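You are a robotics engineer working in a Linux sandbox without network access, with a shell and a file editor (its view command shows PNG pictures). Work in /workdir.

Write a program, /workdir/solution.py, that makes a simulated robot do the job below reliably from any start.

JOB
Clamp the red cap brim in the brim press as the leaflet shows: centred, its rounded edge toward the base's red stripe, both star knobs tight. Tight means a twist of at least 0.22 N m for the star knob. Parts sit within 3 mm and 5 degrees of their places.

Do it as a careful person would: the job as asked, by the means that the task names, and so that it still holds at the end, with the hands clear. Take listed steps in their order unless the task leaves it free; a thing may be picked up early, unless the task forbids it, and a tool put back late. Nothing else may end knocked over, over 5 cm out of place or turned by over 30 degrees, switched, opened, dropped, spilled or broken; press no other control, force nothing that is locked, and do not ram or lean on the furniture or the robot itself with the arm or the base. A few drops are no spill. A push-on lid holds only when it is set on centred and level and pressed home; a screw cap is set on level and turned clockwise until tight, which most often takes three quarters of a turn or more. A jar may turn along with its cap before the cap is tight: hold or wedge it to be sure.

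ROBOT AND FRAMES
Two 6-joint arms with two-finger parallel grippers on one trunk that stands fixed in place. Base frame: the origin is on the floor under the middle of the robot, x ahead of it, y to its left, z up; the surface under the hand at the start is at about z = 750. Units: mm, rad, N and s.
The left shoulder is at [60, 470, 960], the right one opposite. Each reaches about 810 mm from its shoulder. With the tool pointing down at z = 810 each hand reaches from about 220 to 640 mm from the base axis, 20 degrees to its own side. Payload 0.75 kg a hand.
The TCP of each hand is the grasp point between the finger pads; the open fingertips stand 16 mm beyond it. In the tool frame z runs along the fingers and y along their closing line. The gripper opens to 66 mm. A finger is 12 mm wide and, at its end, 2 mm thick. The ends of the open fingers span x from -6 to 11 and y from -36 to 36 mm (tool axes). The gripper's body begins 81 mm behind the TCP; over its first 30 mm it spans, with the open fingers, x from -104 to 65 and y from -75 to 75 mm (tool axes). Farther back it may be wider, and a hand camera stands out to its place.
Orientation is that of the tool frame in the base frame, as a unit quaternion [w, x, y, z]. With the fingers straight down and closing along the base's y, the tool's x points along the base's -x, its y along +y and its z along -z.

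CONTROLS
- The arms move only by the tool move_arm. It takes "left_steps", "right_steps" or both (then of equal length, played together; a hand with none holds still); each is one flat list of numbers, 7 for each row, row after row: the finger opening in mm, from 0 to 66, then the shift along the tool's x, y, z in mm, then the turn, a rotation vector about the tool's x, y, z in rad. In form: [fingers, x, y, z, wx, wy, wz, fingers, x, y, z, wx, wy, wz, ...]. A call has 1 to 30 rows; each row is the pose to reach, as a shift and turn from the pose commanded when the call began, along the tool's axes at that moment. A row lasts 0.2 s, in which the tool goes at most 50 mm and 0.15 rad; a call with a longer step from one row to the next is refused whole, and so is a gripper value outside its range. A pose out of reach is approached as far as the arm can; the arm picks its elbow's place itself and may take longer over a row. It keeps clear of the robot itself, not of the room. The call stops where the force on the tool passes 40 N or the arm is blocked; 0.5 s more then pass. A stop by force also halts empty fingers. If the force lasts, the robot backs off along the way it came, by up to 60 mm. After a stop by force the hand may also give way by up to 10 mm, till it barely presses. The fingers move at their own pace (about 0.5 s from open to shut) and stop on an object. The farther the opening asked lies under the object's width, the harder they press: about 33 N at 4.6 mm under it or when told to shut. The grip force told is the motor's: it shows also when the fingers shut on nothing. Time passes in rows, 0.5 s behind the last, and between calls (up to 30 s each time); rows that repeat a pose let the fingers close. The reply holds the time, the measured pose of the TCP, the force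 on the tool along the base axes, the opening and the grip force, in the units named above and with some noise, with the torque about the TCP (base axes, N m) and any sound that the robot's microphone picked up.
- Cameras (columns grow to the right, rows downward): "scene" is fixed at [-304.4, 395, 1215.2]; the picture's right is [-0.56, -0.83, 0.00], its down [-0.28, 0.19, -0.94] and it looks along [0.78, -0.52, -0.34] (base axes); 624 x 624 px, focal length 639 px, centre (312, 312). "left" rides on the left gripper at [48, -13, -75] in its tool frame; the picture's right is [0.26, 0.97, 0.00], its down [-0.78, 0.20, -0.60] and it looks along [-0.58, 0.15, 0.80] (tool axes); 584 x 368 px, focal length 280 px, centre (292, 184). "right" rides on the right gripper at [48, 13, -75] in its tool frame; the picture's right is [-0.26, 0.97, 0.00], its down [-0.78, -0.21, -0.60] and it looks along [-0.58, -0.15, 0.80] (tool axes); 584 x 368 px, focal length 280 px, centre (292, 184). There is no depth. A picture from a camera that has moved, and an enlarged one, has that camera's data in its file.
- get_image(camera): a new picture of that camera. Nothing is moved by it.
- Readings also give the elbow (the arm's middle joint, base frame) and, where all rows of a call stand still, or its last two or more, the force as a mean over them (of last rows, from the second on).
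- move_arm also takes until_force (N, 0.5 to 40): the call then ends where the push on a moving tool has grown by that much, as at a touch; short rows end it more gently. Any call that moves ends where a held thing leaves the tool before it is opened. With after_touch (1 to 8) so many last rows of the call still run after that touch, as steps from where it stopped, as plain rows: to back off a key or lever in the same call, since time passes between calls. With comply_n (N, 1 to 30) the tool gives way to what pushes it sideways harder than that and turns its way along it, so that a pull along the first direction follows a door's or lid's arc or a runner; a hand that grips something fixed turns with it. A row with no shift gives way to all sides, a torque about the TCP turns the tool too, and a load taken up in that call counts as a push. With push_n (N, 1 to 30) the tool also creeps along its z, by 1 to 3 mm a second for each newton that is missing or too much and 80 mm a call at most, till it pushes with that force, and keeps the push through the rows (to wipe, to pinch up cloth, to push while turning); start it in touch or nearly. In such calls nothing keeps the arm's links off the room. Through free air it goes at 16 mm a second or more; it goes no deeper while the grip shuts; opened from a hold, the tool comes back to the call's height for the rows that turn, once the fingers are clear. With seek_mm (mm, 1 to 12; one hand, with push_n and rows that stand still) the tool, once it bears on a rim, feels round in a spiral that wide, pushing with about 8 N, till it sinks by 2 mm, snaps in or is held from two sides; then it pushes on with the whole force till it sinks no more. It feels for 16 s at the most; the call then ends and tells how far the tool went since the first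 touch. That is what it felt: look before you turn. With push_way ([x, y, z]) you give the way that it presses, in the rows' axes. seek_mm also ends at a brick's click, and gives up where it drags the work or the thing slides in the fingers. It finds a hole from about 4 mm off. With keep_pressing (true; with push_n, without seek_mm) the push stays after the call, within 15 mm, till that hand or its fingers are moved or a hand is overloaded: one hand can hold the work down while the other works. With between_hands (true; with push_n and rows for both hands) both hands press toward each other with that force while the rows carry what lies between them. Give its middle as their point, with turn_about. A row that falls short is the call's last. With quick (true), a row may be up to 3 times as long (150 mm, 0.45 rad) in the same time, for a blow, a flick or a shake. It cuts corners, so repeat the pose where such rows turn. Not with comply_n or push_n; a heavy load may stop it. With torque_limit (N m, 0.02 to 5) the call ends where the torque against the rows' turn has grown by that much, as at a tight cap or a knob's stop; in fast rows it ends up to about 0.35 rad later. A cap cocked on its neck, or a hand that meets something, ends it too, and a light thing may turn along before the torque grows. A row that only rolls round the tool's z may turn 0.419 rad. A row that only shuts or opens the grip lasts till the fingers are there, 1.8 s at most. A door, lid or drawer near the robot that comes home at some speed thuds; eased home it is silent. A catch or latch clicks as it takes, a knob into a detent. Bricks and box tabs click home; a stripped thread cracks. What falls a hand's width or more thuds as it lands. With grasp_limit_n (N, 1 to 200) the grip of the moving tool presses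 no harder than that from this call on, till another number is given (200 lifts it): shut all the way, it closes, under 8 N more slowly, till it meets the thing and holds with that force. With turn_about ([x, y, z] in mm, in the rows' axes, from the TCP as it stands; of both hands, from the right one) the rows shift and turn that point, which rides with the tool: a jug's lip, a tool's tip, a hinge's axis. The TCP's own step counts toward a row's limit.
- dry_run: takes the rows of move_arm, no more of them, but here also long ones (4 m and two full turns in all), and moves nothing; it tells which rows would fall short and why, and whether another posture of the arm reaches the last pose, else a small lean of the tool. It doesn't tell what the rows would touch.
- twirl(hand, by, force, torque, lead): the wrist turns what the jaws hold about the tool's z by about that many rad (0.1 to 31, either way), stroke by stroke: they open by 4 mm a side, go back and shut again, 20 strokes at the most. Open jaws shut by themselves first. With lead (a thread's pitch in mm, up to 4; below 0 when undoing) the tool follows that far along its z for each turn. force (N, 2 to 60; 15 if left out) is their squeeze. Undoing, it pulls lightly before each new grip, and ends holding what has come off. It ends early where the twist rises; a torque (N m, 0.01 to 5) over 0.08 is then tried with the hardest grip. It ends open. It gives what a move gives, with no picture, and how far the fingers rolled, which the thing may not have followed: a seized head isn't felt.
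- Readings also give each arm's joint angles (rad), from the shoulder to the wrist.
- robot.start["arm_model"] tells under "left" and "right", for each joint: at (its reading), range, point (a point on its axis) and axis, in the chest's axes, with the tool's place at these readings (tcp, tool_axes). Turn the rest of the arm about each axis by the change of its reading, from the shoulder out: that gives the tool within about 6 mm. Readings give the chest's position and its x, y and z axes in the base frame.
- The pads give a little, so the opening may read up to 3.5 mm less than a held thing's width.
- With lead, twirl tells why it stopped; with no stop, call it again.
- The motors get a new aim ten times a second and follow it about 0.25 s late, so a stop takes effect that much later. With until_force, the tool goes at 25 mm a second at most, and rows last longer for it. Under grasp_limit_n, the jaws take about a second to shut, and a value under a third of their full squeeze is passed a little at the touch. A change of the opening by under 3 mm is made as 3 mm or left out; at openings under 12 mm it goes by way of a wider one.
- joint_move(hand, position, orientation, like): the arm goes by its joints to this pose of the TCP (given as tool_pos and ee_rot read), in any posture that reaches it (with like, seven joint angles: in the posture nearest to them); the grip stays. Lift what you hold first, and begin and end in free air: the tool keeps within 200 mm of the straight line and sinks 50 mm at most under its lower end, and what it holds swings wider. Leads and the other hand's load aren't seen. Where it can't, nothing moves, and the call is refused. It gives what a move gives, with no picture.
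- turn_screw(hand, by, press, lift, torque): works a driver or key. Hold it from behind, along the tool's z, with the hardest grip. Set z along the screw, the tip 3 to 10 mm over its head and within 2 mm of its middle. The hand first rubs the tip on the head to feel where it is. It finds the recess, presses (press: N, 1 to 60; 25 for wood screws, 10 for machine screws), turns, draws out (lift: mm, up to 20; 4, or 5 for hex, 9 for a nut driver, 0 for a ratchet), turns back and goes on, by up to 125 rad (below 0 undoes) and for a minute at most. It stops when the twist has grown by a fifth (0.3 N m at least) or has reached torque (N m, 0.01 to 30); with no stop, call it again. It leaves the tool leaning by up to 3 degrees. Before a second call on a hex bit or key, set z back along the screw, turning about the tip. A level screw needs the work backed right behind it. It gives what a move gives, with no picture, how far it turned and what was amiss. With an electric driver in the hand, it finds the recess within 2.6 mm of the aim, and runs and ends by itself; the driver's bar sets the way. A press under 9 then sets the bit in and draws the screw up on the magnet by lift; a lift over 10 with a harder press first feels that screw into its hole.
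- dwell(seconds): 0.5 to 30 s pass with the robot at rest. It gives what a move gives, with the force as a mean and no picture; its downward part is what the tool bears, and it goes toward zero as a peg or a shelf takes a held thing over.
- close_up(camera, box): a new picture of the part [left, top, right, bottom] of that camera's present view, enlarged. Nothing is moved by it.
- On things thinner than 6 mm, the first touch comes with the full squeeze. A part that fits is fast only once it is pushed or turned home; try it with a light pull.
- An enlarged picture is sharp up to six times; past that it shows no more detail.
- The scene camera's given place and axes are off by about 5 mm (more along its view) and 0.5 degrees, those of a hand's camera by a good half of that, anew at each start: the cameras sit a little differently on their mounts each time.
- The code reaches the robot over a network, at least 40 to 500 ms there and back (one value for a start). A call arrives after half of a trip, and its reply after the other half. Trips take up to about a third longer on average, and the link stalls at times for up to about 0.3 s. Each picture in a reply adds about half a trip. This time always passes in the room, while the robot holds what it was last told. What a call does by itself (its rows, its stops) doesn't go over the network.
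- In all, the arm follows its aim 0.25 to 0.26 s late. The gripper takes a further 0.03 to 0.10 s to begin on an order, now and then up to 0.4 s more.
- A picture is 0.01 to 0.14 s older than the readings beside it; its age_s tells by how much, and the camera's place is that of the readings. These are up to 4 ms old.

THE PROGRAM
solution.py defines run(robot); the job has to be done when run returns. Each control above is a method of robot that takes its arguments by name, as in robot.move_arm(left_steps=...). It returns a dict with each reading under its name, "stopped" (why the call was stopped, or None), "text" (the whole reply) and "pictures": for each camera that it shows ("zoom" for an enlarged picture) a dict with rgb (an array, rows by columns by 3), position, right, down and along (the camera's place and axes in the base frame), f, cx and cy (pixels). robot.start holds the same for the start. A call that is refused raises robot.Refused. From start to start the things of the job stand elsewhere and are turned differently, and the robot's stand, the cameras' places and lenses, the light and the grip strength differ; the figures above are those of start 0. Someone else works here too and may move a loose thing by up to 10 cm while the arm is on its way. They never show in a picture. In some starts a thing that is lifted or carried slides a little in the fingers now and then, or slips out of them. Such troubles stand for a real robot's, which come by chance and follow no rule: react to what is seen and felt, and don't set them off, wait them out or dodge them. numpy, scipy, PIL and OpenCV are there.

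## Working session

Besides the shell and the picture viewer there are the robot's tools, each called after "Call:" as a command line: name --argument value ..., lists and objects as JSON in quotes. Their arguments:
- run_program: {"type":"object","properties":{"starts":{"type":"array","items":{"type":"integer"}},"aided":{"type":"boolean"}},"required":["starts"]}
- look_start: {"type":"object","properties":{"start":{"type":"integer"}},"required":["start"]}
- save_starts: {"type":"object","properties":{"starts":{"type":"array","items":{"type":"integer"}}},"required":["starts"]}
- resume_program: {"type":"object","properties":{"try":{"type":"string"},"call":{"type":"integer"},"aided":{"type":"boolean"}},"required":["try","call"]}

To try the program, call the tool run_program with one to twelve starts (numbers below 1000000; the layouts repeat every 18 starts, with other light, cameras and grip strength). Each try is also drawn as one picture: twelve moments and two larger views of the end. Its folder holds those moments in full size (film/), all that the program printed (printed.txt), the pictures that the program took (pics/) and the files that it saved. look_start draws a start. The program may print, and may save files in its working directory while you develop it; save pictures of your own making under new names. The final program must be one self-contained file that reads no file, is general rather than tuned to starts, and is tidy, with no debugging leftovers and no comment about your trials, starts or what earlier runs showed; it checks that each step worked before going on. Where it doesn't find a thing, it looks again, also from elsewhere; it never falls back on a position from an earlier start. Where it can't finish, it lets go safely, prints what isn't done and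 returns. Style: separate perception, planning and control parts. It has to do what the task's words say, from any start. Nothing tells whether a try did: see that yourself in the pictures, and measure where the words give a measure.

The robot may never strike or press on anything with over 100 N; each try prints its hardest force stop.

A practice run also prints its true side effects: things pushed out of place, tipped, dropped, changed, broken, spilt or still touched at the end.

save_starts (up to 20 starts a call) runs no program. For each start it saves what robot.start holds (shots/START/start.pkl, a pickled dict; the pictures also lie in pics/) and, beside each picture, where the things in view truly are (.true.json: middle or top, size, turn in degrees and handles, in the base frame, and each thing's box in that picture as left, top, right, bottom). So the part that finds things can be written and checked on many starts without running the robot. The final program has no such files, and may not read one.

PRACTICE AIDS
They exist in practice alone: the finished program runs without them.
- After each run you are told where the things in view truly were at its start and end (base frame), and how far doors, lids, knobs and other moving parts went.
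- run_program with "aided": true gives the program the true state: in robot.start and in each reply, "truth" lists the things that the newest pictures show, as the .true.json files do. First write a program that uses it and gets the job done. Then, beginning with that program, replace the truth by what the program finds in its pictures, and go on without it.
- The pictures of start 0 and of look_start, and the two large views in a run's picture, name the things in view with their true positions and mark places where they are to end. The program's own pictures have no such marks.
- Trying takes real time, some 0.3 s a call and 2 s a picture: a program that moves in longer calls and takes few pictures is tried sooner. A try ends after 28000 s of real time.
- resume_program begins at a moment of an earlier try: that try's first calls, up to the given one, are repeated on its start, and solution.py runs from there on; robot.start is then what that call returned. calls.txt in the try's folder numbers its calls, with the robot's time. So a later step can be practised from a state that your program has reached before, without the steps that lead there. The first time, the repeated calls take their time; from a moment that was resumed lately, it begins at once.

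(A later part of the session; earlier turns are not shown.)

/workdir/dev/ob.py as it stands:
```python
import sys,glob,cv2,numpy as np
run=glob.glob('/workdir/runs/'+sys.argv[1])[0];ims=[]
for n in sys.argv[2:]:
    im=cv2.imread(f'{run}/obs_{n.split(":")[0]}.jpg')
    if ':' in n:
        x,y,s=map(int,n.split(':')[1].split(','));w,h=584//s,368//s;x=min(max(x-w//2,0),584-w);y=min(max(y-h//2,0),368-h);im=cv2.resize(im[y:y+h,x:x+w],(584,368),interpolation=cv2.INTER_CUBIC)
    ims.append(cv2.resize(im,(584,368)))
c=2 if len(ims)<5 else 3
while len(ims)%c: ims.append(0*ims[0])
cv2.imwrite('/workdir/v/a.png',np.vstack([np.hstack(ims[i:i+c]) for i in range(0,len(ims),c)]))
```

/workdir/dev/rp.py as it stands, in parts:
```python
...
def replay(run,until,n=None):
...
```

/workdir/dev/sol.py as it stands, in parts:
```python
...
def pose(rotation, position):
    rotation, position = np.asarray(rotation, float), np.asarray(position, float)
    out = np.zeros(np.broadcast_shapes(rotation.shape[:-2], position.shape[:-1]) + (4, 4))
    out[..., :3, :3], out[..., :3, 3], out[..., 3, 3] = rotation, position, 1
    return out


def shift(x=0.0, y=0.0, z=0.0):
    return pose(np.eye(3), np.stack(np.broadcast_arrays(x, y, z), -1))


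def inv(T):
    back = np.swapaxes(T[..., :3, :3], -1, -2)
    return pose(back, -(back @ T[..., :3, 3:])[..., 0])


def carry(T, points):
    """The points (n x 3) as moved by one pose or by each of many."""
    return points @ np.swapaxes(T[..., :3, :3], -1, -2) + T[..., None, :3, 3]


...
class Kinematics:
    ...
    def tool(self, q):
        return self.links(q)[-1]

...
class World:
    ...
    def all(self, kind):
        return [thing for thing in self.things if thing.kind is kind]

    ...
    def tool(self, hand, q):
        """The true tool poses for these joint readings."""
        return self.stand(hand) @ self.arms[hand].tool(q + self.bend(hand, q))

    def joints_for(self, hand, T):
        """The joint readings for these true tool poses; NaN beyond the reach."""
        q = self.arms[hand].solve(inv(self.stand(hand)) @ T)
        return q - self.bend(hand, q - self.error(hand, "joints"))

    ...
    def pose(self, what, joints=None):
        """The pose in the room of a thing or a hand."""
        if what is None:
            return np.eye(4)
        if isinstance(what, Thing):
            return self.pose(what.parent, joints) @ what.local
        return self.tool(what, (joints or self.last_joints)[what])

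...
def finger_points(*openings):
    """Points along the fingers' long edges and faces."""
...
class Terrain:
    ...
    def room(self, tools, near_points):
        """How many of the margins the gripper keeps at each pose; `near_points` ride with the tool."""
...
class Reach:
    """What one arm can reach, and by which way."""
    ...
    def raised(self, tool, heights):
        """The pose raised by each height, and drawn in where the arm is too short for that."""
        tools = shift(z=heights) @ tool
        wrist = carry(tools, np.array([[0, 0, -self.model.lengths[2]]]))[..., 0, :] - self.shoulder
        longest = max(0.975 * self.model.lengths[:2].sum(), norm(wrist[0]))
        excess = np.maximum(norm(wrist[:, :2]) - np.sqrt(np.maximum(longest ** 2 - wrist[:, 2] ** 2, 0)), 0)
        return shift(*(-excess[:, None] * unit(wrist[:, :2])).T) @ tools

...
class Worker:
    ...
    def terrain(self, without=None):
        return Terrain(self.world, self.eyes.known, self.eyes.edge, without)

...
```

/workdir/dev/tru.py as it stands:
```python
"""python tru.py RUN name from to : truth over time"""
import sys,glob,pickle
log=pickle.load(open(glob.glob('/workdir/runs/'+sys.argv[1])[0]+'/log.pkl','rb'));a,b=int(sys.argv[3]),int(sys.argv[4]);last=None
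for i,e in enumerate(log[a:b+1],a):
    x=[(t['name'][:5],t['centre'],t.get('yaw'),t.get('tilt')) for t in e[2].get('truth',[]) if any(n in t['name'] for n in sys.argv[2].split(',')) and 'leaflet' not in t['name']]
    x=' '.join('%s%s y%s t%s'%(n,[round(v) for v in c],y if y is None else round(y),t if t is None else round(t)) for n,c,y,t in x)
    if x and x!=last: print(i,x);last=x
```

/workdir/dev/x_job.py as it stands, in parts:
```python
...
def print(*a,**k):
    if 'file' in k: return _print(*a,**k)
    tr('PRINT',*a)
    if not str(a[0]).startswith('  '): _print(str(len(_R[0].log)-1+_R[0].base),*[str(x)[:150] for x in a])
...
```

```bash
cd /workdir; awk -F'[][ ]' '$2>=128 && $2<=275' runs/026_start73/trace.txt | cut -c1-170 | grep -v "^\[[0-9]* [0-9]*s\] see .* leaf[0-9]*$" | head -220
```

```text
[129 300s]   at right [ 620.4 -247.5  845.5] miss [-0.4 -0.6 -2.4] tilt 7 F [1.1, 1.0, -4.4] op 18.2
[130 300s] see right 130 leaf90 B99 uppe95 slee88 slee84
[130 300s] SET_DOWN sleeve sleeve
[131 305s]   at right [309.2  19.1 916.2] miss [ 0.8  2.  -0.5] tilt 7 F [7.2, 11.1, 0.3] op 18.2
[132 305s] see right 132 pres85 pres82 leaf100 B67 lowe74 lowe72 brim95 slee98
[133 308s]   at right [308.7  18.1 880.1] miss [ 0.2  0.3 -2. ] tilt 7 F [-1.9, -2.7, 1.3] op 18.2
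[134 308s] see right 134 pres86 pres85 leaf93 B63 lowe71 lowe69 brim97 slee99
[135 311s]   at right [309.2  18.1 815. ] miss [0.3 0.  0.5] tilt 7 F [0.5, 1.6, 2.8] op 18.2
[135 311s] LET_GO sleeve sleeve
[137 314s]   at right [309.1  17.4 857.6] miss [-0.2 -0.9 -1.5] tilt 7 F [0.3, 0.0, -4.4] op 36.4
[138 314s] see right 138 pres91 pres92 leaf97 B74 lowe86 lowe80 brim96 slee93
[138 314s] PRINT    miss sleeve [-0.4  0.2  1. ] [-0.2  0.1 -0. ]
[138 314s] FILL sleeve
[138 314s] PRINT    miss sleeve [-139.4  -67.    -4.5] [ 47.9 -76.2   3.1]
[138 314s] TAKE right sleeve 
[139 324s]   at right [ 560.9 -177.1  837. ] miss [-0.6  2.5  0.4] tilt 38 F [1.1, 0.7, 2.2] op 40.3
[140 324s] see right 140 pres71 pres71 leaf81 B97 slee88 star100
[141 327s]   at right [ 588.6 -179.   807.2] miss [-2.4  6.1  9.5] tilt 38 F [-20.6, -13.2, 14.7] op 40.3
[142 327s] see right 142 leaf87 B90 slee87 star87
[143 330s]   at right [ 599.7 -153.3  780.1] miss [-15.5  36.6  14.6] tilt 38 F [-22.8, -5.3, 16.8] op 40.3
[143 330s] PRINT Trouble: the fingers came to rest 42 mm from their place at the sleeve.
[144 333s]   at right [ 618.9 -192.1  869.2] miss [ 19.2 -38.9  -0.7] tilt 38 F [-0.9, -0.6, -4.7] op 40.3
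[145 337s]   at right [ 519.8 -106.5  919.1] miss [-0.2 -0.4 -0.8] tilt 17 F [-0.7, -1.4, -3.7] op 66.0
[147 343s]   at right [ 519.7 -226.   920.5] miss [-0.2  0.1  0.5] tilt 14 F [10.7, 3.9, -0.7] op 66.0
[148 343s] see right 146 leaf78 B98 slee98
[148 343s] see right 148 pres3 pres18 pres7 B99 uppe97 brim0 brim0 slee88 star93 wash86 wash97
[148 343s] PRINT    miss sleeve [-183.9  -97.4   -4.7] [-47.5  76.3   3.3]
[148 343s] TAKE right sleeve 
[149 352s]   at right [ 615.7 -190.1  856.8] miss [-1.7  0.2 -1.1] tilt 52 F [-0.1, -0.2, 2.3] op 40.0
[151 355s]   at right [ 617.3 -189.8  806.9] miss [-0.4  0.6 -2. ] tilt 52 F [-7.2, -4.9, 3.5] op 40.0
[152 355s] see right 152 leaf60 B74 slee96
[153 357s]   at right [ 617.2 -189.5  770.7] miss [0.3 0.9 2.6] tilt 52 F [-6.1, -4.5, 5.9] op 40.0
[155 361s]   at right [ 618.  -188.4  819.9] miss [0.4 1.  0.3] tilt 52 F [8.3, 5.6, -5.4] op 19.0
[156 361s] see right 156 leaf42 B100 slee53
[156 361s] SET_DOWN sleeve sleeve
[157 367s]   at right [ 469.6 -146.9  918.8] miss [-1.7  3.4  0.7] tilt 38 F [1.6, 0.9, 3.0] op 19.0
[158 367s] see right 158 pres29 pres52 pres27 B0 brim35 brim55 slee91 wash92 wash90
[158 367s] PRINT Trouble: the press base is not where it should be.
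[159 370s]   at right [ 469.1 -148.4  938.4] miss [-0.2 -1.5 -1.6] tilt 37 F [0.5, 0.0, -5.1] op 19.0
[159 370s] REFIND press base 
[160 374s]   at right [ 299.3 -438.9 1110.4] miss [-0.8  1.2  0.3] tilt 0 F [4.3, 2.3, 3.9] op 19.0
[161 380s]   at left [379.5  46.2 919. ] miss [-0.4 -0.5 -1. ] tilt 28 F [-2.7, 7.1, -0.7] op 66.0
[163 382s]   at left [450.  -12.5 918. ] miss [ 0.   0.8 -2. ] tilt 29 F [-7.8, 12.0, -1.1] op 66.0
[166 391s]   at left [378.1 -73.7 919.5] miss [-1.9 -0.4 -0.5] tilt 29 F [8.0, -11.3, -0.2] op 66.0
[167 391s] see left 162 B44 B0 lowe32 lowe37 lowe28 brim22 brim32 slee76 star24 star38 wash44
[167 391s] see left 164 B52 B42 lowe35 lowe74 lowe73 brim21 brim74 slee10 star18 wash12 wash14
[167 391s] see left 167 B75 B23 lowe39 lowe49 lowe38 brim83 slee7
[167 391s] cand press base 71@[399, -51, 796] 45@[385, -40, 796]
[167 391s] see left 162 pres73 pres73 B92 B2 lowe25 lowe67 lowe25 brim36 brim90 slee8 star30 star75 wash84
[167 391s] see left 164 pres28 pres72 pres74 B100 B0 lowe28 lowe49 lowe29 brim37 brim87 slee10 star94 wash84
[167 391s] see left 167 pres24 pres79 pres78 B100 B94 lowe49 lowe43 lowe62 brim37 brim81 slee3
[167 391s] SET_DOWN sleeve sleeve
[168 404s]   at left [ 300.   438.6 1109.1] miss [-0.9 -0.7 -0.9] tilt 0 F [4.2, -1.5, 2.9] op 66.0
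[169 408s]   at right [ 496.6 -121.5  917.8] miss [-1.9  0.1 -1.6] tilt 38 F [-4.8, -1.7, -0.1] op 18.7
[170 408s] see right 170 pres36 pres52 pres35 leaf95 B0 lowe27 lowe66 brim65 slee88
[171 411s]   at right [ 500.  -121.   886.7] miss [1.6 0.9 1.5] tilt 38 F [2.9, 2.4, 2.9] op 18.7
[172 411s] see right 172 pres50 pres84 pres59 B95 lowe17 lowe35 brim40 brim87 slee88
[173 414s]   at right [ 501.8 -119.1  854.3] miss [ 1.4  5.1 36.3] tilt 41 F [-17.5, -11.5, 29.9] op 19.0
[174 416s]   at right [ 500.9 -118.6  916.9] miss [-0.8  0.8 -1.8] tilt 40 F [-0.1, 0.2, -4.0] op 18.7
[175 416s] see right 175 pres37 pres68 pres30 leaf100 B97 lowe33 lowe63 brim90 slee88 star60
[176 420s]   at right [ 501.7 -123.8  887.6] miss [1.8 1.2 2.5] tilt 38 F [3.3, 1.1, 3.3] op 18.7
[177 420s] see right 177 pres53 pres93 B77 lowe22 lowe36 brim38 brim88 slee90
[178 424s]   at right [ 512.  -124.5  837.4] miss [12.3  1.1 19.7] tilt 40 F [7.0, 2.1, 11.8] op 18.7
[179 426s]   at right [ 506.7 -118.7  917.9] miss [-5.3  5.9 -0.6] tilt 40 F [-0.3, -0.4, -4.4] op 18.7
[180 426s] see right 180 pres36 pres66 pres19 leaf100 B47 lowe55 lowe62 brim89 slee86 star88
[181 430s]   at right [ 500.  -122.3  887.2] miss [0.5 1.3 2.4] tilt 39 F [4.0, 1.1, 3.2] op 18.7
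[182 430s] see right 182 pres37 pres55 pres25 B0 brim87 slee89
[183 433s]   at right [ 502.6 -116.9  852.9] miss [ 3.   6.8 35.2] tilt 41 F [-10.3, -9.3, 28.3] op 19.0
[184 436s]   at right [ 500.6 -115.9  916.9] miss [-1.9  1.  -1.5] tilt 41 F [0.1, -0.4, -4.2] op 18.7
[185 436s] see right 185 pres31 pres62 pres38 leaf100 B2 lowe40 lowe66 brim92 slee8 slee90 star90
[186 439s]   at right [ 503.5 -125.8  885.4] miss [ 2.3 -0.1  0.7] tilt 39 F [4.1, 3.2, 1.9] op 18.7
[187 439s] see right 187 pres36 pres69 pres42 B5 lowe45 lowe55 brim87 slee89
[188 443s]   at right [ 510.  -132.   824.7] miss [ 9.1 -6.1  7.1] tilt 39 F [4.0, -1.3, 7.5] op 18.7
[189 445s]   at right [ 502.3 -122.9  917.9] miss [-7.6  9.2 -0.6] tilt 39 F [-0.5, 0.5, -4.7] op 18.7
[190 445s] see right 190 pres38 pres59 pres33 leaf100 B0 brim90 slee69
[191 449s]   at right [ 499.2 -125.4  893.6] miss [1.6 0.5 8.9] tilt 39 F [2.1, -1.1, 9.9] op 18.7
[192 450s]   at right [ 499.  -125.8  916.9] miss [-0.2 -0.3 -1.7] tilt 39 F [-1.6, 0.3, -4.2] op 18.7
[193 450s] see right 193 pres30 pres66 pres32 leaf96 B0 lowe46 lowe40 brim91 slee80
[194 454s]   at right [ 500.7 -124.5  884.4] miss [ 0.6 -0.1 -0.2] tilt 39 F [-0.8, -0.8, 2.8] op 18.7
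[195 454s] see right 195 pres4 pres93 B0 lowe20 lowe26 brim48 brim88 slee94
[196 457s]   at right [ 512.  -124.6  834.9] miss [12.2  0.  17.5] tilt 40 F [7.7, 1.7, 11.5] op 18.7
[197 460s]   at right [ 505.7 -117.1  915.9] miss [-6.3  7.6 -2.3] tilt 40 F [0.6, 0.4, -4.9] op 18.7
[198 460s] see right 198 pres17 pres36 pres28 leaf100 B2 lowe44 lowe70 lowe39 brim19 brim90 slee9 slee89 star78
[199 464s]   at right [ 501.2 -128.3  894.1] miss [ 2.1 -0.1  9.6] tilt 39 F [1.4, -0.2, 9.6] op 18.7
[200 465s]   at right [ 499.8 -129.1  916.6] miss [-1.4 -0.7 -1.8] tilt 39 F [-0.9, 0.3, -3.9] op 18.7
[201 465s] see right 201 pres42 pres77 pres66 leaf100 B0 lowe31 lowe51 brim55 brim90 slee69
[202 469s]   at right [ 497.1 -122.9  885.7] miss [0.9 1.3 1.7] tilt 40 F [2.4, 0.9, 3.1] op 18.7
[203 469s] see right 203 pres42 pres82 pres92 B0 brim43 brim88 slee76
[204 472s]   at right [ 498.4 -118.5  852.5] miss [ 1.8  6.  35.1] tilt 41 F [-14.7, -11.6, 30.2] op 19.0
[205 475s]   at right [ 496.1 -118.8  916.8] miss [-2.3 -0.3 -1.3] tilt 41 F [0.3, -1.7, -4.7] op 18.7
[206 475s] see right 206 pres25 pres62 pres31 leaf96 B0 lowe48 lowe60 brim92 slee8 slee88
[207 478s]   at right [ 501.8 -126.1  884. ] miss [ 1.  -0.1 -0.4] tilt 39 F [0.7, 0.8, 2.1] op 18.7
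[208 478s] see right 208 pres41 pres73 pres72 B0 lowe20 lowe36 brim31 brim90 slee90
[209 482s]   at right [ 509.5 -132.7  821.8] miss [ 8.5 -6.3  4.3] tilt 39 F [3.0, -1.1, 3.5] op 18.7
[209 482s] LET_GO sleeve sleeve
[211 484s]   at right [ 507.  -126.8  864.7] miss [-6.5  7.8 -1.5] tilt 39 F [0.3, 0.1, -3.9] op 35.9
[212 484s] see right 212 pres22 pres68 pres20 B17 lowe48 lowe63 lowe24 brim46 brim94 slee38 slee67 star100
[213 490s]   at right [ 450.8 -166.1  920.6] miss [0.8 0.6 0.5] tilt 17 F [7.7, 5.5, -1.2] op 65.8
[215 495s]   at right [ 518.9 -107.2  919.3] miss [-1.1 -0.5 -0.7] tilt 28 F [-10.2, -10.7, -0.9] op 65.8
[216 495s] see right 214 pres33 pres44 pres37 leaf100 B97 uppe99 slee36 slee78 star93 wash93 wash94
[216 495s] see right 216 pres37 pres69 pres36 leaf100 B14 lowe80 lowe81 brim80 slee99 star100 wash60
[216 495s] PRINT    miss sleeve [-12.5  -5.6  -0.9] [ 0.8  0.2 -1.5]
[216 495s] PRINT    miss sleeve [-12.5  -5.6  -0.9] [ 0.8  0.2 -1.5]
[216 495s] TAKE right sleeve 
[217 500s]   at right [ 506.4 -122.5  901.9] miss [ 0.3  0.6 -0.3] tilt 1 F [-8.1, -4.8, -0.7] op 39.8
[218 500s] see right 218 pres35 pres69 pres37 B85 B96 lowe44 lowe79 brim67 slee10 slee18 slee100 star100 wash66
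[219 503s]   at right [ 507.1 -122.6  850.2] miss [ 0.9  0.6 -2.3] tilt 0 F [2.9, 2.6, 1.0] op 39.8
[220 503s] see right 220 pres30 pres76 pres74 B100 B93 lowe9 lowe81 lowe81 brim43 brim93 slee9 slee15 slee96 wash49
[221 506s]   at right [ 506.5 -123.5  812.3] miss [0.4 0.2 0.1] tilt 0 F [-0.6, -1.1, 1.8] op 39.8
[223 509s]   at right [ 507.1 -127.6  859.7] miss [-0.9 -0.4 -1.5] tilt 1 F [0.3, -0.7, -3.5] op 18.7
[224 509s] see right 224 pres40 pres67 pres48 B98 B97 brim78 slee6 slee98 wash55
[224 509s] SET_DOWN sleeve sleeve
[225 514s]   at right [ 493.4 -120.6  918.2] miss [0.4 0.1 2.9] tilt 0 F [11.4, 9.3, 0.1] op 18.7
[226 514s] see right 226 pres28 pres79 pres82 leaf94 B100 B100 lowe26 lowe50 lowe42 brim30 brim96 slee4 slee78 star100
[227 518s]   at right [ 494.9 -116.2  888.7] miss [1.6 3.8 7.6] tilt 1 F [8.4, 5.5, 9.9] op 18.7
[228 520s]   at right [ 494.5 -116.5  913.9] miss [-0.4 -0.3 -1.3] tilt 1 F [-0.1, 0.1, -4.4] op 18.5
[229 520s] see right 229 pres20 pres82 pres82 leaf95 B98 lowe26 lowe43 lowe39 brim24 brim97 slee0 slee87 star100
[230 524s]   at right [ 493.9 -117.8  888.5] miss [2.3 4.  8.4] tilt 10 F [3.7, 3.9, 11.2] op 18.2
[231 525s]   at right [ 495.5 -120.1  912.6] miss [ 1.7 -2.3 -1.8] tilt 10 F [0.3, 0.4, -4.3] op 18.2
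[232 525s] see right 232 pres33 pres82 pres80 leaf91 B100 lowe18 lowe54 lowe17 brim36 brim95 slee0 slee53
[232 525s] PRINT Trouble: the sleeve is not seen in the fingers.
[233 528s]   at right [ 495.4 -120.2  937.1] miss [-0.2 -0.1 -2.8] tilt 9 F [0.9, 0.0, -5.2] op 18.2
[233 528s] SET_DOWN sleeve sleeve
[234 531s]   at right [ 490.3 -120.4  914.7] miss [-0.3 -0.1  0.3] tilt 9 F [1.0, 0.5, 2.5] op 18.2
[235 531s] see right 235 pres42 pres68 pres42 B98 B86 uppe100 lowe29 lowe14 slee89 star94
[235 531s] PRINT Trouble: the press base is not where it should be.
[236 534s]   at right [ 489.3 -120.6  939.1] miss [-0.9 -0.4 -0.8] tilt 9 F [-0.7, -0.1, -5.0] op 18.2
[236 534s] REFIND press base 
[237 538s]   at right [ 301.  -438.8 1111.9] miss [0.9 1.3 1.9] tilt 0 F [4.7, 1.2, 3.1] op 18.2
[238 543s]   at left [378.8  46.6 919. ] miss [-1.2 -0.2 -1. ] tilt 29 F [-4.6, 9.6, -0.2] op 66.0
[240 545s]   at left [449.7 -12.9 918. ] miss [-0.3  0.3 -2. ] tilt 28 F [-7.7, 11.1, -1.8] op 66.0
[243 555s]   at left [379.7 -73.  918.9] miss [-0.3  0.2 -1.1] tilt 29 F [8.9, -11.4, 0.8] op 66.0
[244 555s] see left 239 leaf100 B43 lowe72 lowe70 brim100 slee20 star88
[244 555s] see left 241 B42 B60 lowe76 lowe85 brim96 slee7 star93 wash88
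[244 555s] see left 244 B98 B10 lowe35 lowe60 lowe38 brim73 slee8
[244 555s] cand press base 73@[399, -55, 797] 31@[343, -9, 798]
[244 555s] see left 239 pres84 pres83 leaf100 B43 lowe25 lowe69 lowe24 brim10 brim88 slee17 star90
[244 555s] see left 241 pres29 pres74 pres74 B43 B58 lowe21 lowe66 lowe21 brim16 brim93 slee3 star91 wash88
[244 555s] see left 244 pres23 pres81 pres79 B98 B10 lowe50 lowe52 lowe49 brim19 brim88 slee9
[244 555s] SET_DOWN sleeve sleeve
[245 572s]   at left [ 299.4  438.7 1110.9] miss [ 0.1 -1.4  1.4] tilt 0 F [3.8, -1.8, 3.4] op 66.0
[246 576s]   at right [ 565.2 -252.2  827.5] miss [-2.6 -1.1 -1.6] tilt 15 F [-4.2, -3.0, 1.4] op 18.2
[247 576s] see right 247 B98 uppe98 slee100 star93
[248 578s]   at right [ 568.3 -251.9  804.8] miss [ 0.5 -0.7  1.6] tilt 16 F [1.5, 1.2, 2.1] op 18.2
[248 578s] LET_GO sleeve sleeve
[250 581s]   at right [ 568.2 -253.5  848.4] miss [-0.3 -1.  -0.7] tilt 16 F [-0.4, 0.3, -4.4] op 36.1
[251 581s] see right 251 B99 uppe100 slee98 star93
[251 581s] PRINT    miss sleeve [-146.1   52.6   -5.9] [-0.1  0.5 -5.6]
[251 581s] PRINT    miss sleeve [-146.1   52.6   -5.9] [-0.1  0.5 -5.6]
[251 581s] TAKE right sleeve 
[252 585s]   at right [ 570.5 -249.8  896.7] miss [-0.8  0.6 -0.5] tilt 1 F [-13.4, -5.0, -0.7] op 40.0
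[253 585s] see right 253 leaf100 B97 uppe99 slee100 star93
[254 587s]   at right [ 571.8 -250.2  850.2] miss [-0.1  0.4  2.8] tilt 1 F [1.6, 0.8, 2.3] op 40.0
[255 587s] see right 255 B91 uppe98 slee99 star92
[256 590s]   at right [ 572.1 -251.6  807.8] miss [-0.1 -0.9  0.8] tilt 0 F [1.4, 0.6, 3.1] op 40.0
[258 593s]   at right [ 570.7 -253.7  856.2] miss [-1.2 -1.6 -1.1] tilt 1 F [-0.4, -0.2, -5.1] op 18.7
[259 593s] see right 259 B96 uppe99 slee100 star90
[259 593s] SET_DOWN sleeve sleeve
[260 598s]   at right [ 492.  -116.7  926.9] miss [-0.8  1.6  9.2] tilt 1 F [6.8, 4.8, 2.3] op 18.7
[261 598s] see right 261 pres43 pres51 pres37 leaf98 B98 lowe8 lowe78 lowe72 brim44 brim95 slee87 star96
[262 602s]   at right [ 494.5 -116.9  891.3] miss [1.5 2.4 7.4] tilt 2 F [5.9, 6.7, 12.2] op 18.7
[263 603s]   at right [ 495.  -118.1  915.4] miss [ 0.5 -1.1 -2.5] tilt 1 F [0.6, 0.7, -3.9] op 18.7
[264 603s] see right 264 pres46 pres51 pres29 leaf98 B94 lowe39 lowe75 lowe75 brim50 brim96 slee94 star95
[265 607s]   at right [ 494.9 -117.   890.5] miss [3.1 3.  6.9] tilt 6 F [6.5, 5.2, 9.9] op 18.7
[266 609s]   at right [ 495.6 -117.6  918.1] miss [ 0.7 -0.5  0.5] tilt 6 F [3.4, 2.5, -2.3] op 18.7
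[267 609s] see right 267 pres43 pres49 pres43 leaf92 B97 lowe34 lowe92 brim69 slee83 star100
[268 613s]   at right [ 490.8 -126.3  891. ] miss [2.4 2.5 8.1] tilt 13 F [3.3, 2.6, 11.1] op 18.7
[269 614s]   at right [ 490.7 -126.5  915.8] miss [-0.  -0.2 -1.2] tilt 12 F [0.8, 0.0, -5.3] op 18.7
[270 614s] see right 270 pres88 pres87 leaf80 B100 lowe15 lowe53 lowe30 brim27 brim99 slee94 star100
[271 618s]   at right [ 492.4 -122.3  890.6] miss [1.7 2.3 8.1] tilt 17 F [-1.7, 0.8, 7.4] op 18.7
[272 620s]   at right [ 493.5 -123.1  914.5] miss [ 1.  -0.7 -2. ] tilt 17 F [-0.3, 0.3, -4.3] op 18.7
[273 620s] see right 273 pres42 pres84 pres84 leaf82 B100 lowe22 lowe63 lowe48 brim23 brim99 slee97 star100
[274 624s]   at right [ 491.6 -121.   890.3] miss [1.7 1.3 8.2] tilt 22 F [1.4, 1.8, 8.6] op 18.5
[275 625s]   at right [ 490.8 -121.9  913.9] miss [-0.8 -0.9 -2.3] tilt 22 F [-0.2, 0.7, -5.1] op 18.5
```

```bash
cd /workdir && python dev/tru.py 026_start73 "press base,sleeve,lower" 136 330 | cut -c1-190 | awk 'NR<14 || NR%6==0'; python dev/ob.py 026_start73 140 142 148 158 162 167; ls runs/026_start73/film
```

```text
136 press[389, -62, 796] y135 t0 lower[389, -62, 789] y135 t0 stop [311, 18, 791] y156 t0 stop [640, -197, 760] y79 t90
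141 press[390, -61, 798] y135 t2 lower[390, -61, 790] y135 t2 stop [312, 19, 792] y156 t2 stop [640, -197, 760] y79 t90
142 press[390, -60, 798] y135 t2 lower[390, -61, 790] y135 t2 stop [312, 19, 792] y156 t2 stop [640, -197, 760] y79 t90
143 press[402, -49, 806] y135 t20 lower[401, -50, 799] y135 t20 stop [322, 30, 801] y157 t20 stop [640, -197, 760] y79 t90
144 press[402, -55, 796] y141 t0 lower[402, -55, 789] y142 t0 stop [314, 14, 791] y165 t0 stop [640, -197, 760] y79 t90
154 press[402, -55, 796] y141 t0 lower[402, -55, 789] y142 t0 stop [314, 14, 791] y165 t0 stop [641, -195, 760] y77 t90
155 press[402, -55, 796] y141 t0 lower[402, -55, 789] y142 t0 stop [314, 14, 791] y165 t0 stop [641, -194, 810] y78 t90
156 press[402, -55, 796] y141 t0 lower[402, -55, 789] y142 t0 stop [314, 14, 791] y165 t0 stop [641, -195, 810] y78 t90
157 press[402, -55, 796] y141 t0 lower[402, -55, 789] y142 t0 stop [314, 14, 791] y165 t0 stop [467, -140, 895] y88 t179
158 press[402, -55, 796] y141 t0 lower[402, -55, 789] y142 t0 stop [314, 14, 791] y165 t0 stop [467, -140, 894] y88 t179
159 press[402, -55, 796] y141 t0 lower[402, -55, 789] y142 t0 stop [314, 14, 791] y165 t0 stop [467, -141, 914] y88 t179
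160 press[402, -55, 796] y141 t0 lower[402, -55, 789] y142 t0 stop [314, 14, 791] y165 t0 stop [307, -441, 1085] y158 t142
161 press[402, -55, 796] y141 t0 lower[402, -55, 789] y142 t0 stop [314, 14, 791] y165 t0 stop [306, -442, 1084] y159 t142
174 press[402, -55, 796] y141 t0 lower[402, -55, 789] y142 t0 stop [314, 14, 791] y165 t0 stop [498, -111, 893] y95 t177
184 press[402, -55, 796] y141 t0 lower[402, -55, 789] y142 t0 stop [314, 14, 791] y165 t0 stop [498, -108, 893] y95 t177
194 press[401, -55, 796] y141 t0 lower[402, -55, 789] y141 t0 stop [314, 14, 791] y164 t0 stop [498, -117, 860] y95 t180
204 press[401, -55, 796] y141 t0 lower[402, -55, 789] y141 t0 stop [314, 14, 791] y164 t0 stop [495, -110, 829] y95 t176
222 press[400, -57, 796] y140 t0 lower[401, -56, 789] y140 t0 stop [314, 14, 791] y-175 t0 stop [508, -128, 791] y91 t180
231 press[400, -57, 796] y140 t0 lower[401, -56, 789] y140 t0 stop [314, 14, 791] y-175 t0 stop [497, -120, 893] y9 t174
242 press[400, -57, 796] y140 t0 lower[401, -56, 789] y140 t0 stop [314, 14, 791] y-175 t0 stop [298, -441, 1091] y-72 t164
257 press[400, -57, 796] y140 t0 lower[401, -56, 789] y140 t0 stop [314, 14, 791] y-175 t0 stop [571, -254, 785] y-56 t180
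264 press[400, -57, 796] y140 t0 lower[401, -56, 789] y140 t0 stop [314, 14, 791] y-175 t0 stop [496, -120, 894] y9 t177
272 press[400, -57, 796] y140 t0 lower[401, -56, 789] y140 t0 stop [314, 14, 791] y-175 t0 stop [495, -123, 893] y0 t176
280 press[400, -57, 796] y140 t0 lower[401, -56, 789] y140 t0 stop [314, 14, 791] y-175 t0 stop [499, -121, 894] y-4 t179
324 press[400, -57, 796] y140 t0 lower[401, -57, 789] y140 t0 stop [314, 14, 791] y-175 t0 stop [495, -118, 791] y-3 t180
00_0s.png
01_40s.png
02_118s.png
03_151s.png
04_222s.png
05_324s.png
06_449s.png
07_635s.png
08_879s.png
09_1029s.png
10_1205s.png
11_1388s.png
```

View /workdir/v/a.png

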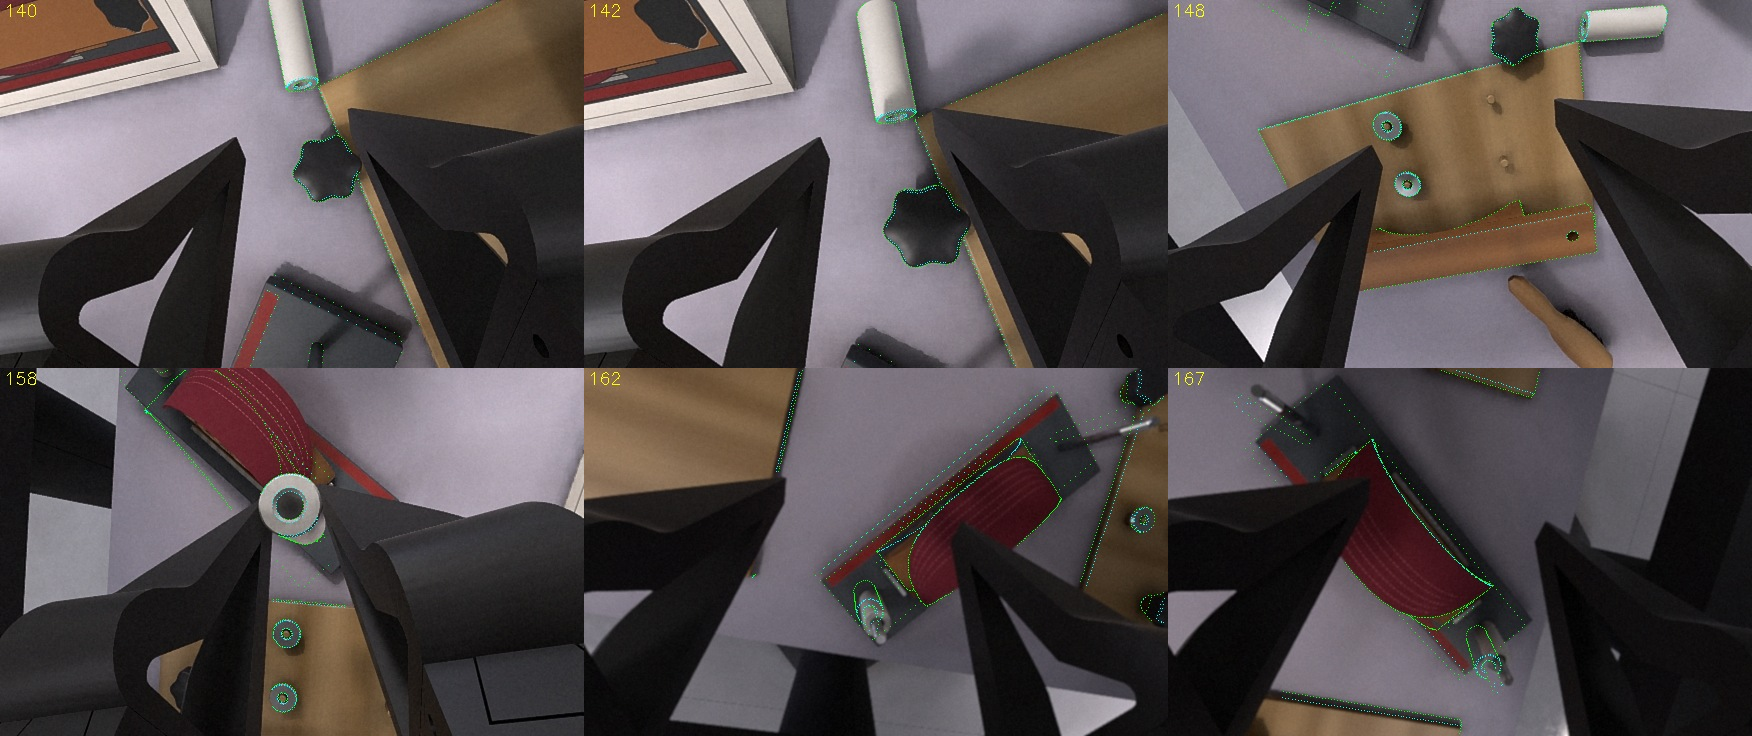

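```bash
cd /workdir/dev && export OMP_NUM_THREADS=1 && python tru.py 026_start73 "press base,cap brim" 136 146 | cut -c1-190; cat > b4.py <<'E'
from rp import *
for until in (140,142):
    job=replay('026_start73',until)
    w,e,k=job.world,job.eyes,job.worker;b=job.base
    T=w.pose('right')
    for x in (112,-112):
        p=carry(inv(T)@b.local,np.array([[x,0,93.],[x,0,60]]));print(until,p.round())
    t=k.terrain()
    print([int(t.room((T@shift(z=d))[None],finger_points(40))[0]) for d in range(0,100,10)])
E
python b4.py
```

```text
136 press[389, -62, 796] y135 t0 cap b[384, -66, 798] y135 t1
141 press[390, -61, 798] y135 t2 cap b[385, -65, 799] y135 t2
142 press[390, -60, 798] y135 t2 cap b[385, -65, 799] y135 t2
143 press[402, -49, 806] y135 t20 cap b[402, -49, 807] y135 t20
144 press[402, -55, 796] y141 t0 cap b[404, -53, 798] y142 t0
   miss sleeve [-139.4  -67.    -4.5] [ 47.9 -76.2   3.1]
140 [[-221. -147. -177.]
 [-241. -147. -151.]]
140 [[-75. -21. -64.]
 [-95. -21. -38.]]
[3, 2, 0, 0, 0, 0, 0, 0, 1, 1]
   miss sleeve [-139.4  -67.    -4.5] [ 47.9 -76.2   3.1]
142 [[-220. -149. -218.]
 [-240. -150. -192.]]
142 [[ -77.  -19. -105.]
 [ -97.  -20.  -79.]]
[0, 0, 0, 0, 1, 0, 0, 0, 0, 0]
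```

```bash
cd /workdir && grep -n "CENTRE\|miss brim" runs/026_start73/trace.txt | cut -c1-120 | tail -14; echo; awk -F'[][ ]' '$2>=372' runs/026_start74/trace.txt | cut -c1-190; python dev/ob.py 026_start74 387 393 396 398
```

```text
372:[330 732s] PRINT    miss brim [ 0.1 -0.   1.2] [ 0.4  0.6 -0.3]
426:[378 817s] PRINT    miss brim [ 0.2 -0.5  0.7] [ 0.2  0.5 -0.2]
431:[382 824s] PRINT    miss brim [-0.8  4.  -0.1] [0.9 0.1 2.1]
432:[382 824s] CENTRE left  brim 4.034494793492655
440:[391 846s] PRINT    miss brim [-0.8  2.  -0.1] [0.9 0.1 2.1]
446:[396 859s] PRINT    miss brim [-0.5 -1.3  1.7] [1. 1. 0.]
551:[537 1148s] PRINT    miss brim [-0.6 -2.1  0.5] [ 0.6 -0.2  0.1]
556:[541 1156s] PRINT    miss brim [-0.7 -1.3  0.3] [ 1.4 -0.   0. ]
557:[541 1156s] CENTRE right  brim -1.3293740384609123
564:[549 1173s] PRINT    miss brim [-0.7 -0.   0.3] [ 1.4 -0.   0. ]
569:[553 1180s] PRINT    miss brim [-0.7 -0.  -0. ] [ 1.3 -0.1  0. ]
606:[635 1358s] PRINT    miss brim [-1.  -1.  -0.2] [ 0.3 -0.2 -0.1]
611:[640 1366s] PRINT    miss brim [-0.7 -0.9  0.1] [ 0.9 -0.   0. ]
620:[646 1380s] PRINT    miss brim [-0.8 -1.2 -0.2] [ 0.6 -0.  -0.1]

[372 781s]   at right [310.9 -44.1 920. ] miss [0.9 0.8 0. ] tilt 0 F [6.4, 9.6, -0.8] op 65.5
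[373 781s] see right 371 pres98 B90 uppe96 brim95 star91 star90 wash63
[373 781s] see right 373 pres97 B98 B100 uppe98 lowe85 lowe88 brim89 star87
[373 781s] PRINT    miss brim [ 0.  -0.2  0.6] [ 0.8 -0.4  0.1]
[373 781s] PRINT    miss star knob [-0.8 -0.1  7.3] [0.5 0.8 6.1]
[373 781s] TIGHTEN star knob
[374 785s]   at right [264.3 -33.  926.1] miss [ 0.8  1.  -0. ] tilt 0 F [5.7, 9.6, -0.2] op 55.4
[375 785s] see right 375 pres79 B82 uppe98 brim100 star81
[376 788s]   at right [263.9 -33.2 895.2] miss [0.3 0.8 1.1] tilt 0 F [-0.2, 1.6, 2.3] op 55.4
[377 788s] see right 377 pres100 B100 uppe73 uppe72 brim100 star84
[378 790s]   at right [264.2 -33.1 868. ] miss [0.6 0.9 0.3] tilt 0 F [1.2, 1.2, 2.5] op 55.4
[382 802s] PRINT    stroke 4.2 0.14 [263.2 -33.4 866. ] [-1.3, -3.9, -5.6] 35.5 [ 0.1 -0.8  8.8] [[259.0, -37.0, 854.0], [459.0, 65.0, 847.0]]
[385 806s] see right 385 pres97 uppe97 star83
[390 819s] PRINT    stroke 4.2 0.06 [263.5 -34.3 865.7] [-0.2, 1.2, 1.2] 35.5 [ 0.1 -0.6  7.8] [[259.0, -37.0, 853.0], [459.0, 65.0, 847.0]]
[393 822s] see right 393 pres100 uppe97 star54 star55
[393 822s] PRINT Trouble: the star knob is not where it should be.
[394 825s]   at right [264.2 -35.  937.3] miss [-0.2 -1.  -2.5] tilt 0 F [-0.8, -1.4, -3.8] op 55.4
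[394 825s] REFIND star knob 
[395 828s]   at right [ 311.3 -105.7  921.8] miss [ 1.4 -0.7  2. ] tilt 29 F [2.8, 6.0, -1.2] op 65.5
[397 833s]   at right [240.4 -45.7 918.2] miss [ 0.4 -0.7 -1.8] tilt 29 F [-4.7, -12.9, -1.1] op 65.5
[399 840s]   at right [308.7  15.5 921.6] miss [-1.2  0.4  1.5] tilt 29 F [0.5, 2.2, 3.4] op 65.5
[400 840s] see right 396 pres88 pres88 B99 uppe100 lowe50 lowe44 lowe57 brim48 brim81 slee95
[400 840s] see right 398 pres97 B58 uppe95 brim100
[400 840s] see right 400 pres98 B72 uppe97 brim98
[400 840s] cand star knob 80@[263, -34, 854] 28@[256, -12, 776]
[400 840s] see right 396 pres89 pres89 B99 uppe100 lowe36 lowe61 lowe37 brim43 brim82 slee95
[400 840s] see right 398 pres94 B56 uppe97 brim100 star78
[400 840s] see right 400 pres98 B73 uppe97 brim98 star94
[400 840s] PRINT    miss star knob [-0.4 -0.2  5.8] [ 0.6 -0.   6. ]
[400 840s] TIGHTEN star knob
[400 840s] PRINT Trouble: the right arm finds no clear way.
[400 840s] PRINT Trouble: the right arm finds no clear way.
[400 840s] PRINT Trouble: the right arm finds no clear way.
[400 840s] PRINT Giving up: the star knob would not go to its place
[400 840s] PRINT undone ['star knob']
[400 840s] END real 1835[ WARN:0@0.013] global loadsave.cpp:275 findDecoder imread_('/workdir/runs/026_start74/obs_387.jpg'): can't open/read file: check file path/integrity
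Traceback (most recent call last):
  File "/workdir/dev/ob.py", line 7, in <module>
    ims.append(cv2.resize(im,(584,368)))
               ~~~~~~~~~~^^^^^^^^^^^^^^
cv2.error: OpenCV(4.12.0) /io/opencv/modules/imgproc/src/resize.cpp:4208: error: (-215:Assertion failed) !ssize.empty() in function 'resize'
```

```bash
cd /workdir && python dev/ob.py 026_start74 385 393 396; cd dev; export OMP_NUM_THREADS=1; cat > b5.py <<'E'
from rp import *
_r=Reach.route
def route(self,goal,terrain,near):
    try: return _r(self,goal,terrain,near)
    except Trouble:
        ends=(self.world.pose(self.hand),goal)
        print('q',self.world.last_joints[self.hand].round(2),self.world.joints_for(self.hand,goal).round(2),'lim',self.model.low.round(2),self.model.high.round(2))
        print(ends[0].round(2),goal.round(2))
        for level in min(end[2, 3] for end in ends) + np.array([0, 25, 50, 75, 100, 130, 160, 200, 250]):
            lifts = [self.raised(end, np.linspace(0, max(level - end[2, 3], 0), 5)) for end in ends]
            up, down = self.world.joints_for(self.hand, np.array(lifts))
            path = np.vstack([up[1:], down[::-1]])
            across = self.world.tool(self.hand, np.linspace(up[-1], down[-1], 60))
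            print(level,((path > self.model.low + 0.03) & (path < self.model.high - 0.03)).all(0),terrain.room(across,near).min())
        raise Halt
Reach.route=route
import sol
job=replay('026_start74',402)
E
python b5.py | tail -24
```

```text
   miss brim [-0.3 -0.3  0.6] [ 0.5 -0.2  0.1]
   miss brim [ 0.  -0.2  0.6] [ 0.8 -0.4  0.1]
   miss star knob [-0.8 -0.1  7.3] [0.5 0.8 6.1]
   stroke 4.2 0.14 [263.2 -33.4 866. ] [-1.3, -3.9, -5.6] 35.5 [ 0.1 -0.8  8.8] [[259.0, -37.0, 854.0], [459.0, 65.0, 847.0]]
   stroke 4.2 0.06 [263.5 -34.3 865.7] [-0.2, 1.2, 1.2] 35.5 [ 0.1 -0.6  7.8] [[259.0, -37.0, 853.0], [459.0, 65.0, 847.0]]
Trouble: the star knob is not where it should be.
   miss star knob [-0.4 -0.2  5.8] [ 0.6 -0.   6. ]
q [0.99 0.62 1.34 0.4  0.79 2.41] [ 0.09 -0.18  1.59  0.04  1.74  0.14] lim [-3.05 -1.62 -0.16 -3.05 -1.83 -3.05] [3.05 1.42 2.91 3.05 2.2  3.05]
[[ -0.     1.     0.   308.92]
 [  0.88   0.     0.48  15.45]
 [  0.48   0.    -0.88 922.33]
 [  0.     0.     0.     1.  ]] [[  -1.    0.    0.  300.]
 [   0.    1.    0. -440.]
 [  -0.    0.   -1. 1110.]
 [   0.    0.    0.    1.]]
922.3296909531539 [ True  True  True  True  True  True] 0
947.3296909531539 [ True  True  True  True  True  True] 0
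972.3296909531539 [ True  True  True  True  True  True] 0
997.3296909531539 [ True  True  True  True  True  True] 0
1022.3296909531539 [ True  True  True  True  True  True] 0
1052.3296909531539 [ True  True  True  True  True  True] 0
1082.3296909531539 [ True  True  True  True  True  True] 0
1122.3296909531539 [ True  True  True  True  True  True] 0
1172.3296909531539 [ True  True  True  True  True  True] 0
```

View /workdir/v/a.png

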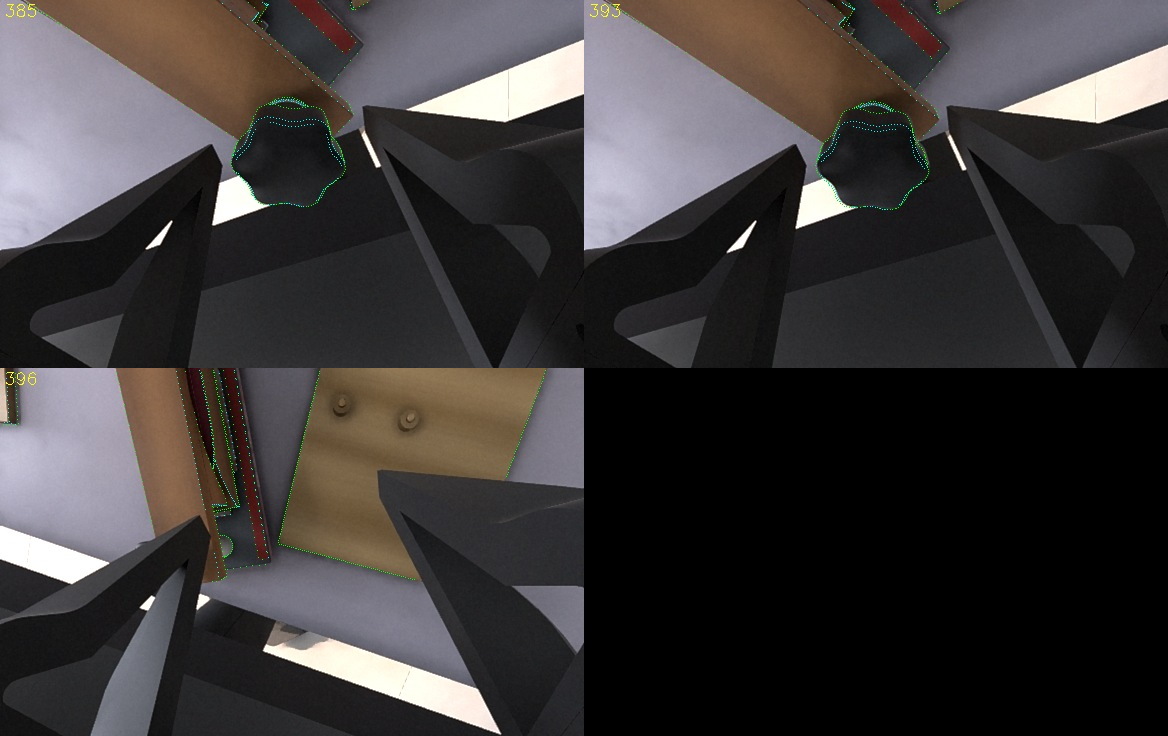

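```bash
cd /workdir && awk -F'[][ ]' '$2>=86' runs/026_start84/trace.txt | cut -c1-170; python dev/tru.py 026_start84 "lower,brim board" 86 117 | cut -c1-150 | head; python dev/ob.py 026_start84 92 94 98 100 104 114
```

```text
[86 217s]   at left [319.2   1.6 919.9] miss [ 9.2  7.5 -0.1] tilt 28 F [5.6, -7.6, -1.3] op 65.9
[89 226s]   at left [388.1  63.1 919.8] miss [ 8.1  8.9 -0.2] tilt 29 F [-2.7, 5.0, 1.3] op 65.9
[90 226s] see left 85 leaf100 B79 star76 wash72
[90 226s] see left 87 B38 star90
[90 226s] see left 90 B62 B100 uppe100 slee100 star98
[90 226s] cand press base 78@[354, 32, 796] 41@[311, 8, 794]
[90 226s] see left 85 pres83 pres83 leaf100 B40 star76 wash72
[90 226s] see left 87 pres69 pres71 B42 star90
[90 226s] see left 90 pres75 pres74 B59 B100 uppe100 slee100 star98
[90 226s] FILL lower mould
[90 226s] PRINT    miss lower mould [ -92.6 -304.6   -5.4] [ 6.1  5.7 31.7]
[90 226s] TAKE left lower mould 
[91 235s]   at left [273.5 349.4 885. ] miss [5.  5.3 3.7] tilt 8 F [3.9, -3.7, -0.9] op 65.9
[92 235s] see left 92 pres80 pres79 B91 B98 lowe100 brim100 star93
[93 238s]   at left [280.4 351.1 834.2] miss [4.6 7.5 2.1] tilt 8 F [-0.1, -1.3, 3.1] op 65.9
[94 238s] see left 94 pres98 B98 lowe100
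[95 241s]   at left [286.3 351.2 793.8] miss [4.6 8.1 1.9] tilt 8 F [0.4, -1.6, 2.9] op 65.9
[95 241s] PRINT Trouble: the fingers came to rest 10 mm from their place at the lower mould.
[96 243s]   at left [286.6 352.6 885.2] miss [0.4 1.2 1.6] tilt 9 F [-0.8, -0.7, -4.1] op 65.9
[97 246s]   at left [244.3 300.7 922. ] miss [4.3 6.6 2.1] tilt 1 F [0.7, 1.6, -3.6] op 65.9
[99 252s]   at left [314.4 360.5 921.6] miss [4.4 6.5 1.6] tilt 0 F [-4.2, 1.9, -1.9] op 65.9
[100 252s] see left 98 pres76 pres76 leaf100 B73 B94 uppe100 lowe81 lowe81 brim96 slee93 star100 star96 wash85
[100 252s] see left 100 B95 lowe96
[100 252s] PRINT    miss lower mould [ -92.3 -304.5   -5.1] [ 6.1  5.7 31.7]
[100 252s] TAKE left lower mould 
[101 257s]   at left [279.7 360.2 884.7] miss [5.1 6.2 3.1] tilt 8 F [5.7, -3.3, -1.1] op 65.9
[102 257s] see left 102 B100 lowe98 brim100
[103 260s]   at left [282.9 355.3 834.9] miss [4.3 6.8 2.3] tilt 8 F [0.7, -0.5, 2.8] op 65.9
[104 260s] see left 104 B100 lowe95
[105 263s]   at left [285.8 352.4 793.9] miss [4.2 8.5 1.6] tilt 8 F [0.6, -0.1, 3.3] op 65.9
[105 263s] PRINT Trouble: the fingers came to rest 10 mm from their place at the lower mould.
[106 265s]   at left [285.3 352.2 885.6] miss [-0.5 -0.2  1.7] tilt 7 F [0.7, 0.5, -4.7] op 65.9
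[107 269s]   at left [313.4 361.5 921.7] miss [3.4 7.4 1.7] tilt 14 F [-4.4, 2.5, -1.7] op 65.9
[109 272s]   at left [245.4 300.1 922.8] miss [5.4 6.  2.8] tilt 0 F [3.4, -4.0, 0.2] op 65.9
[110 272s] see left 108 B91 lowe99 brim93
[110 272s] see left 110 pres88 pres88 leaf100 B80 B93 uppe100 lowe70 lowe69 lowe70 brim100 slee100 star97 star93 wash90 wash90
[110 272s] PRINT    miss lower mould [ -92.1 -304.6   -5.1] [ 6.1  5.8 31.7]
[110 272s] TAKE left lower mould 
[111 276s]   at left [273.3 349.8 885.1] miss [4.7 6.4 3.5] tilt 9 F [3.5, -4.7, -0.2] op 65.9
[112 276s] see left 112 pres73 pres81 B95 B98 lowe100 brim98 star86
[113 279s]   at left [280.3 350.9 834.6] miss [4.3 7.3 2. ] tilt 9 F [0.1, -1.7, 2.4] op 65.9
[114 279s] see left 114 pres98 B99 lowe100
[115 282s]   at left [286.3 351.4 794.9] miss [4.6 8.  2.5] tilt 8 F [1.1, -1.4, 3.4] op 65.9
[115 282s] PRINT Trouble: the fingers came to rest 10 mm from their place at the lower mould.
[115 282s] PRINT Giving up: the lower mould would not go to its place
[116 284s]   at left [286.5 353.  886.6] miss [0.2 1.5 1.9] tilt 9 F [-0.6, -0.1, -4.5] op 65.9
[117 289s]   at left [ 302.1  445.4 1112.6] miss [2.  5.3 2.6] tilt 1 F [0.5, -0.5, -2.4] op 65.9
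[117 289s] PRINT undone ['lower mould', 'brim', 'sleeve', 'sleeve', 'upper mould', 'washer', 'washer', 'star knob', 'star knob']
[117 289s] END real 601
86 lower[292, 339, 783] y61 t8 brim [426, 316, 777] y-91 t0
```

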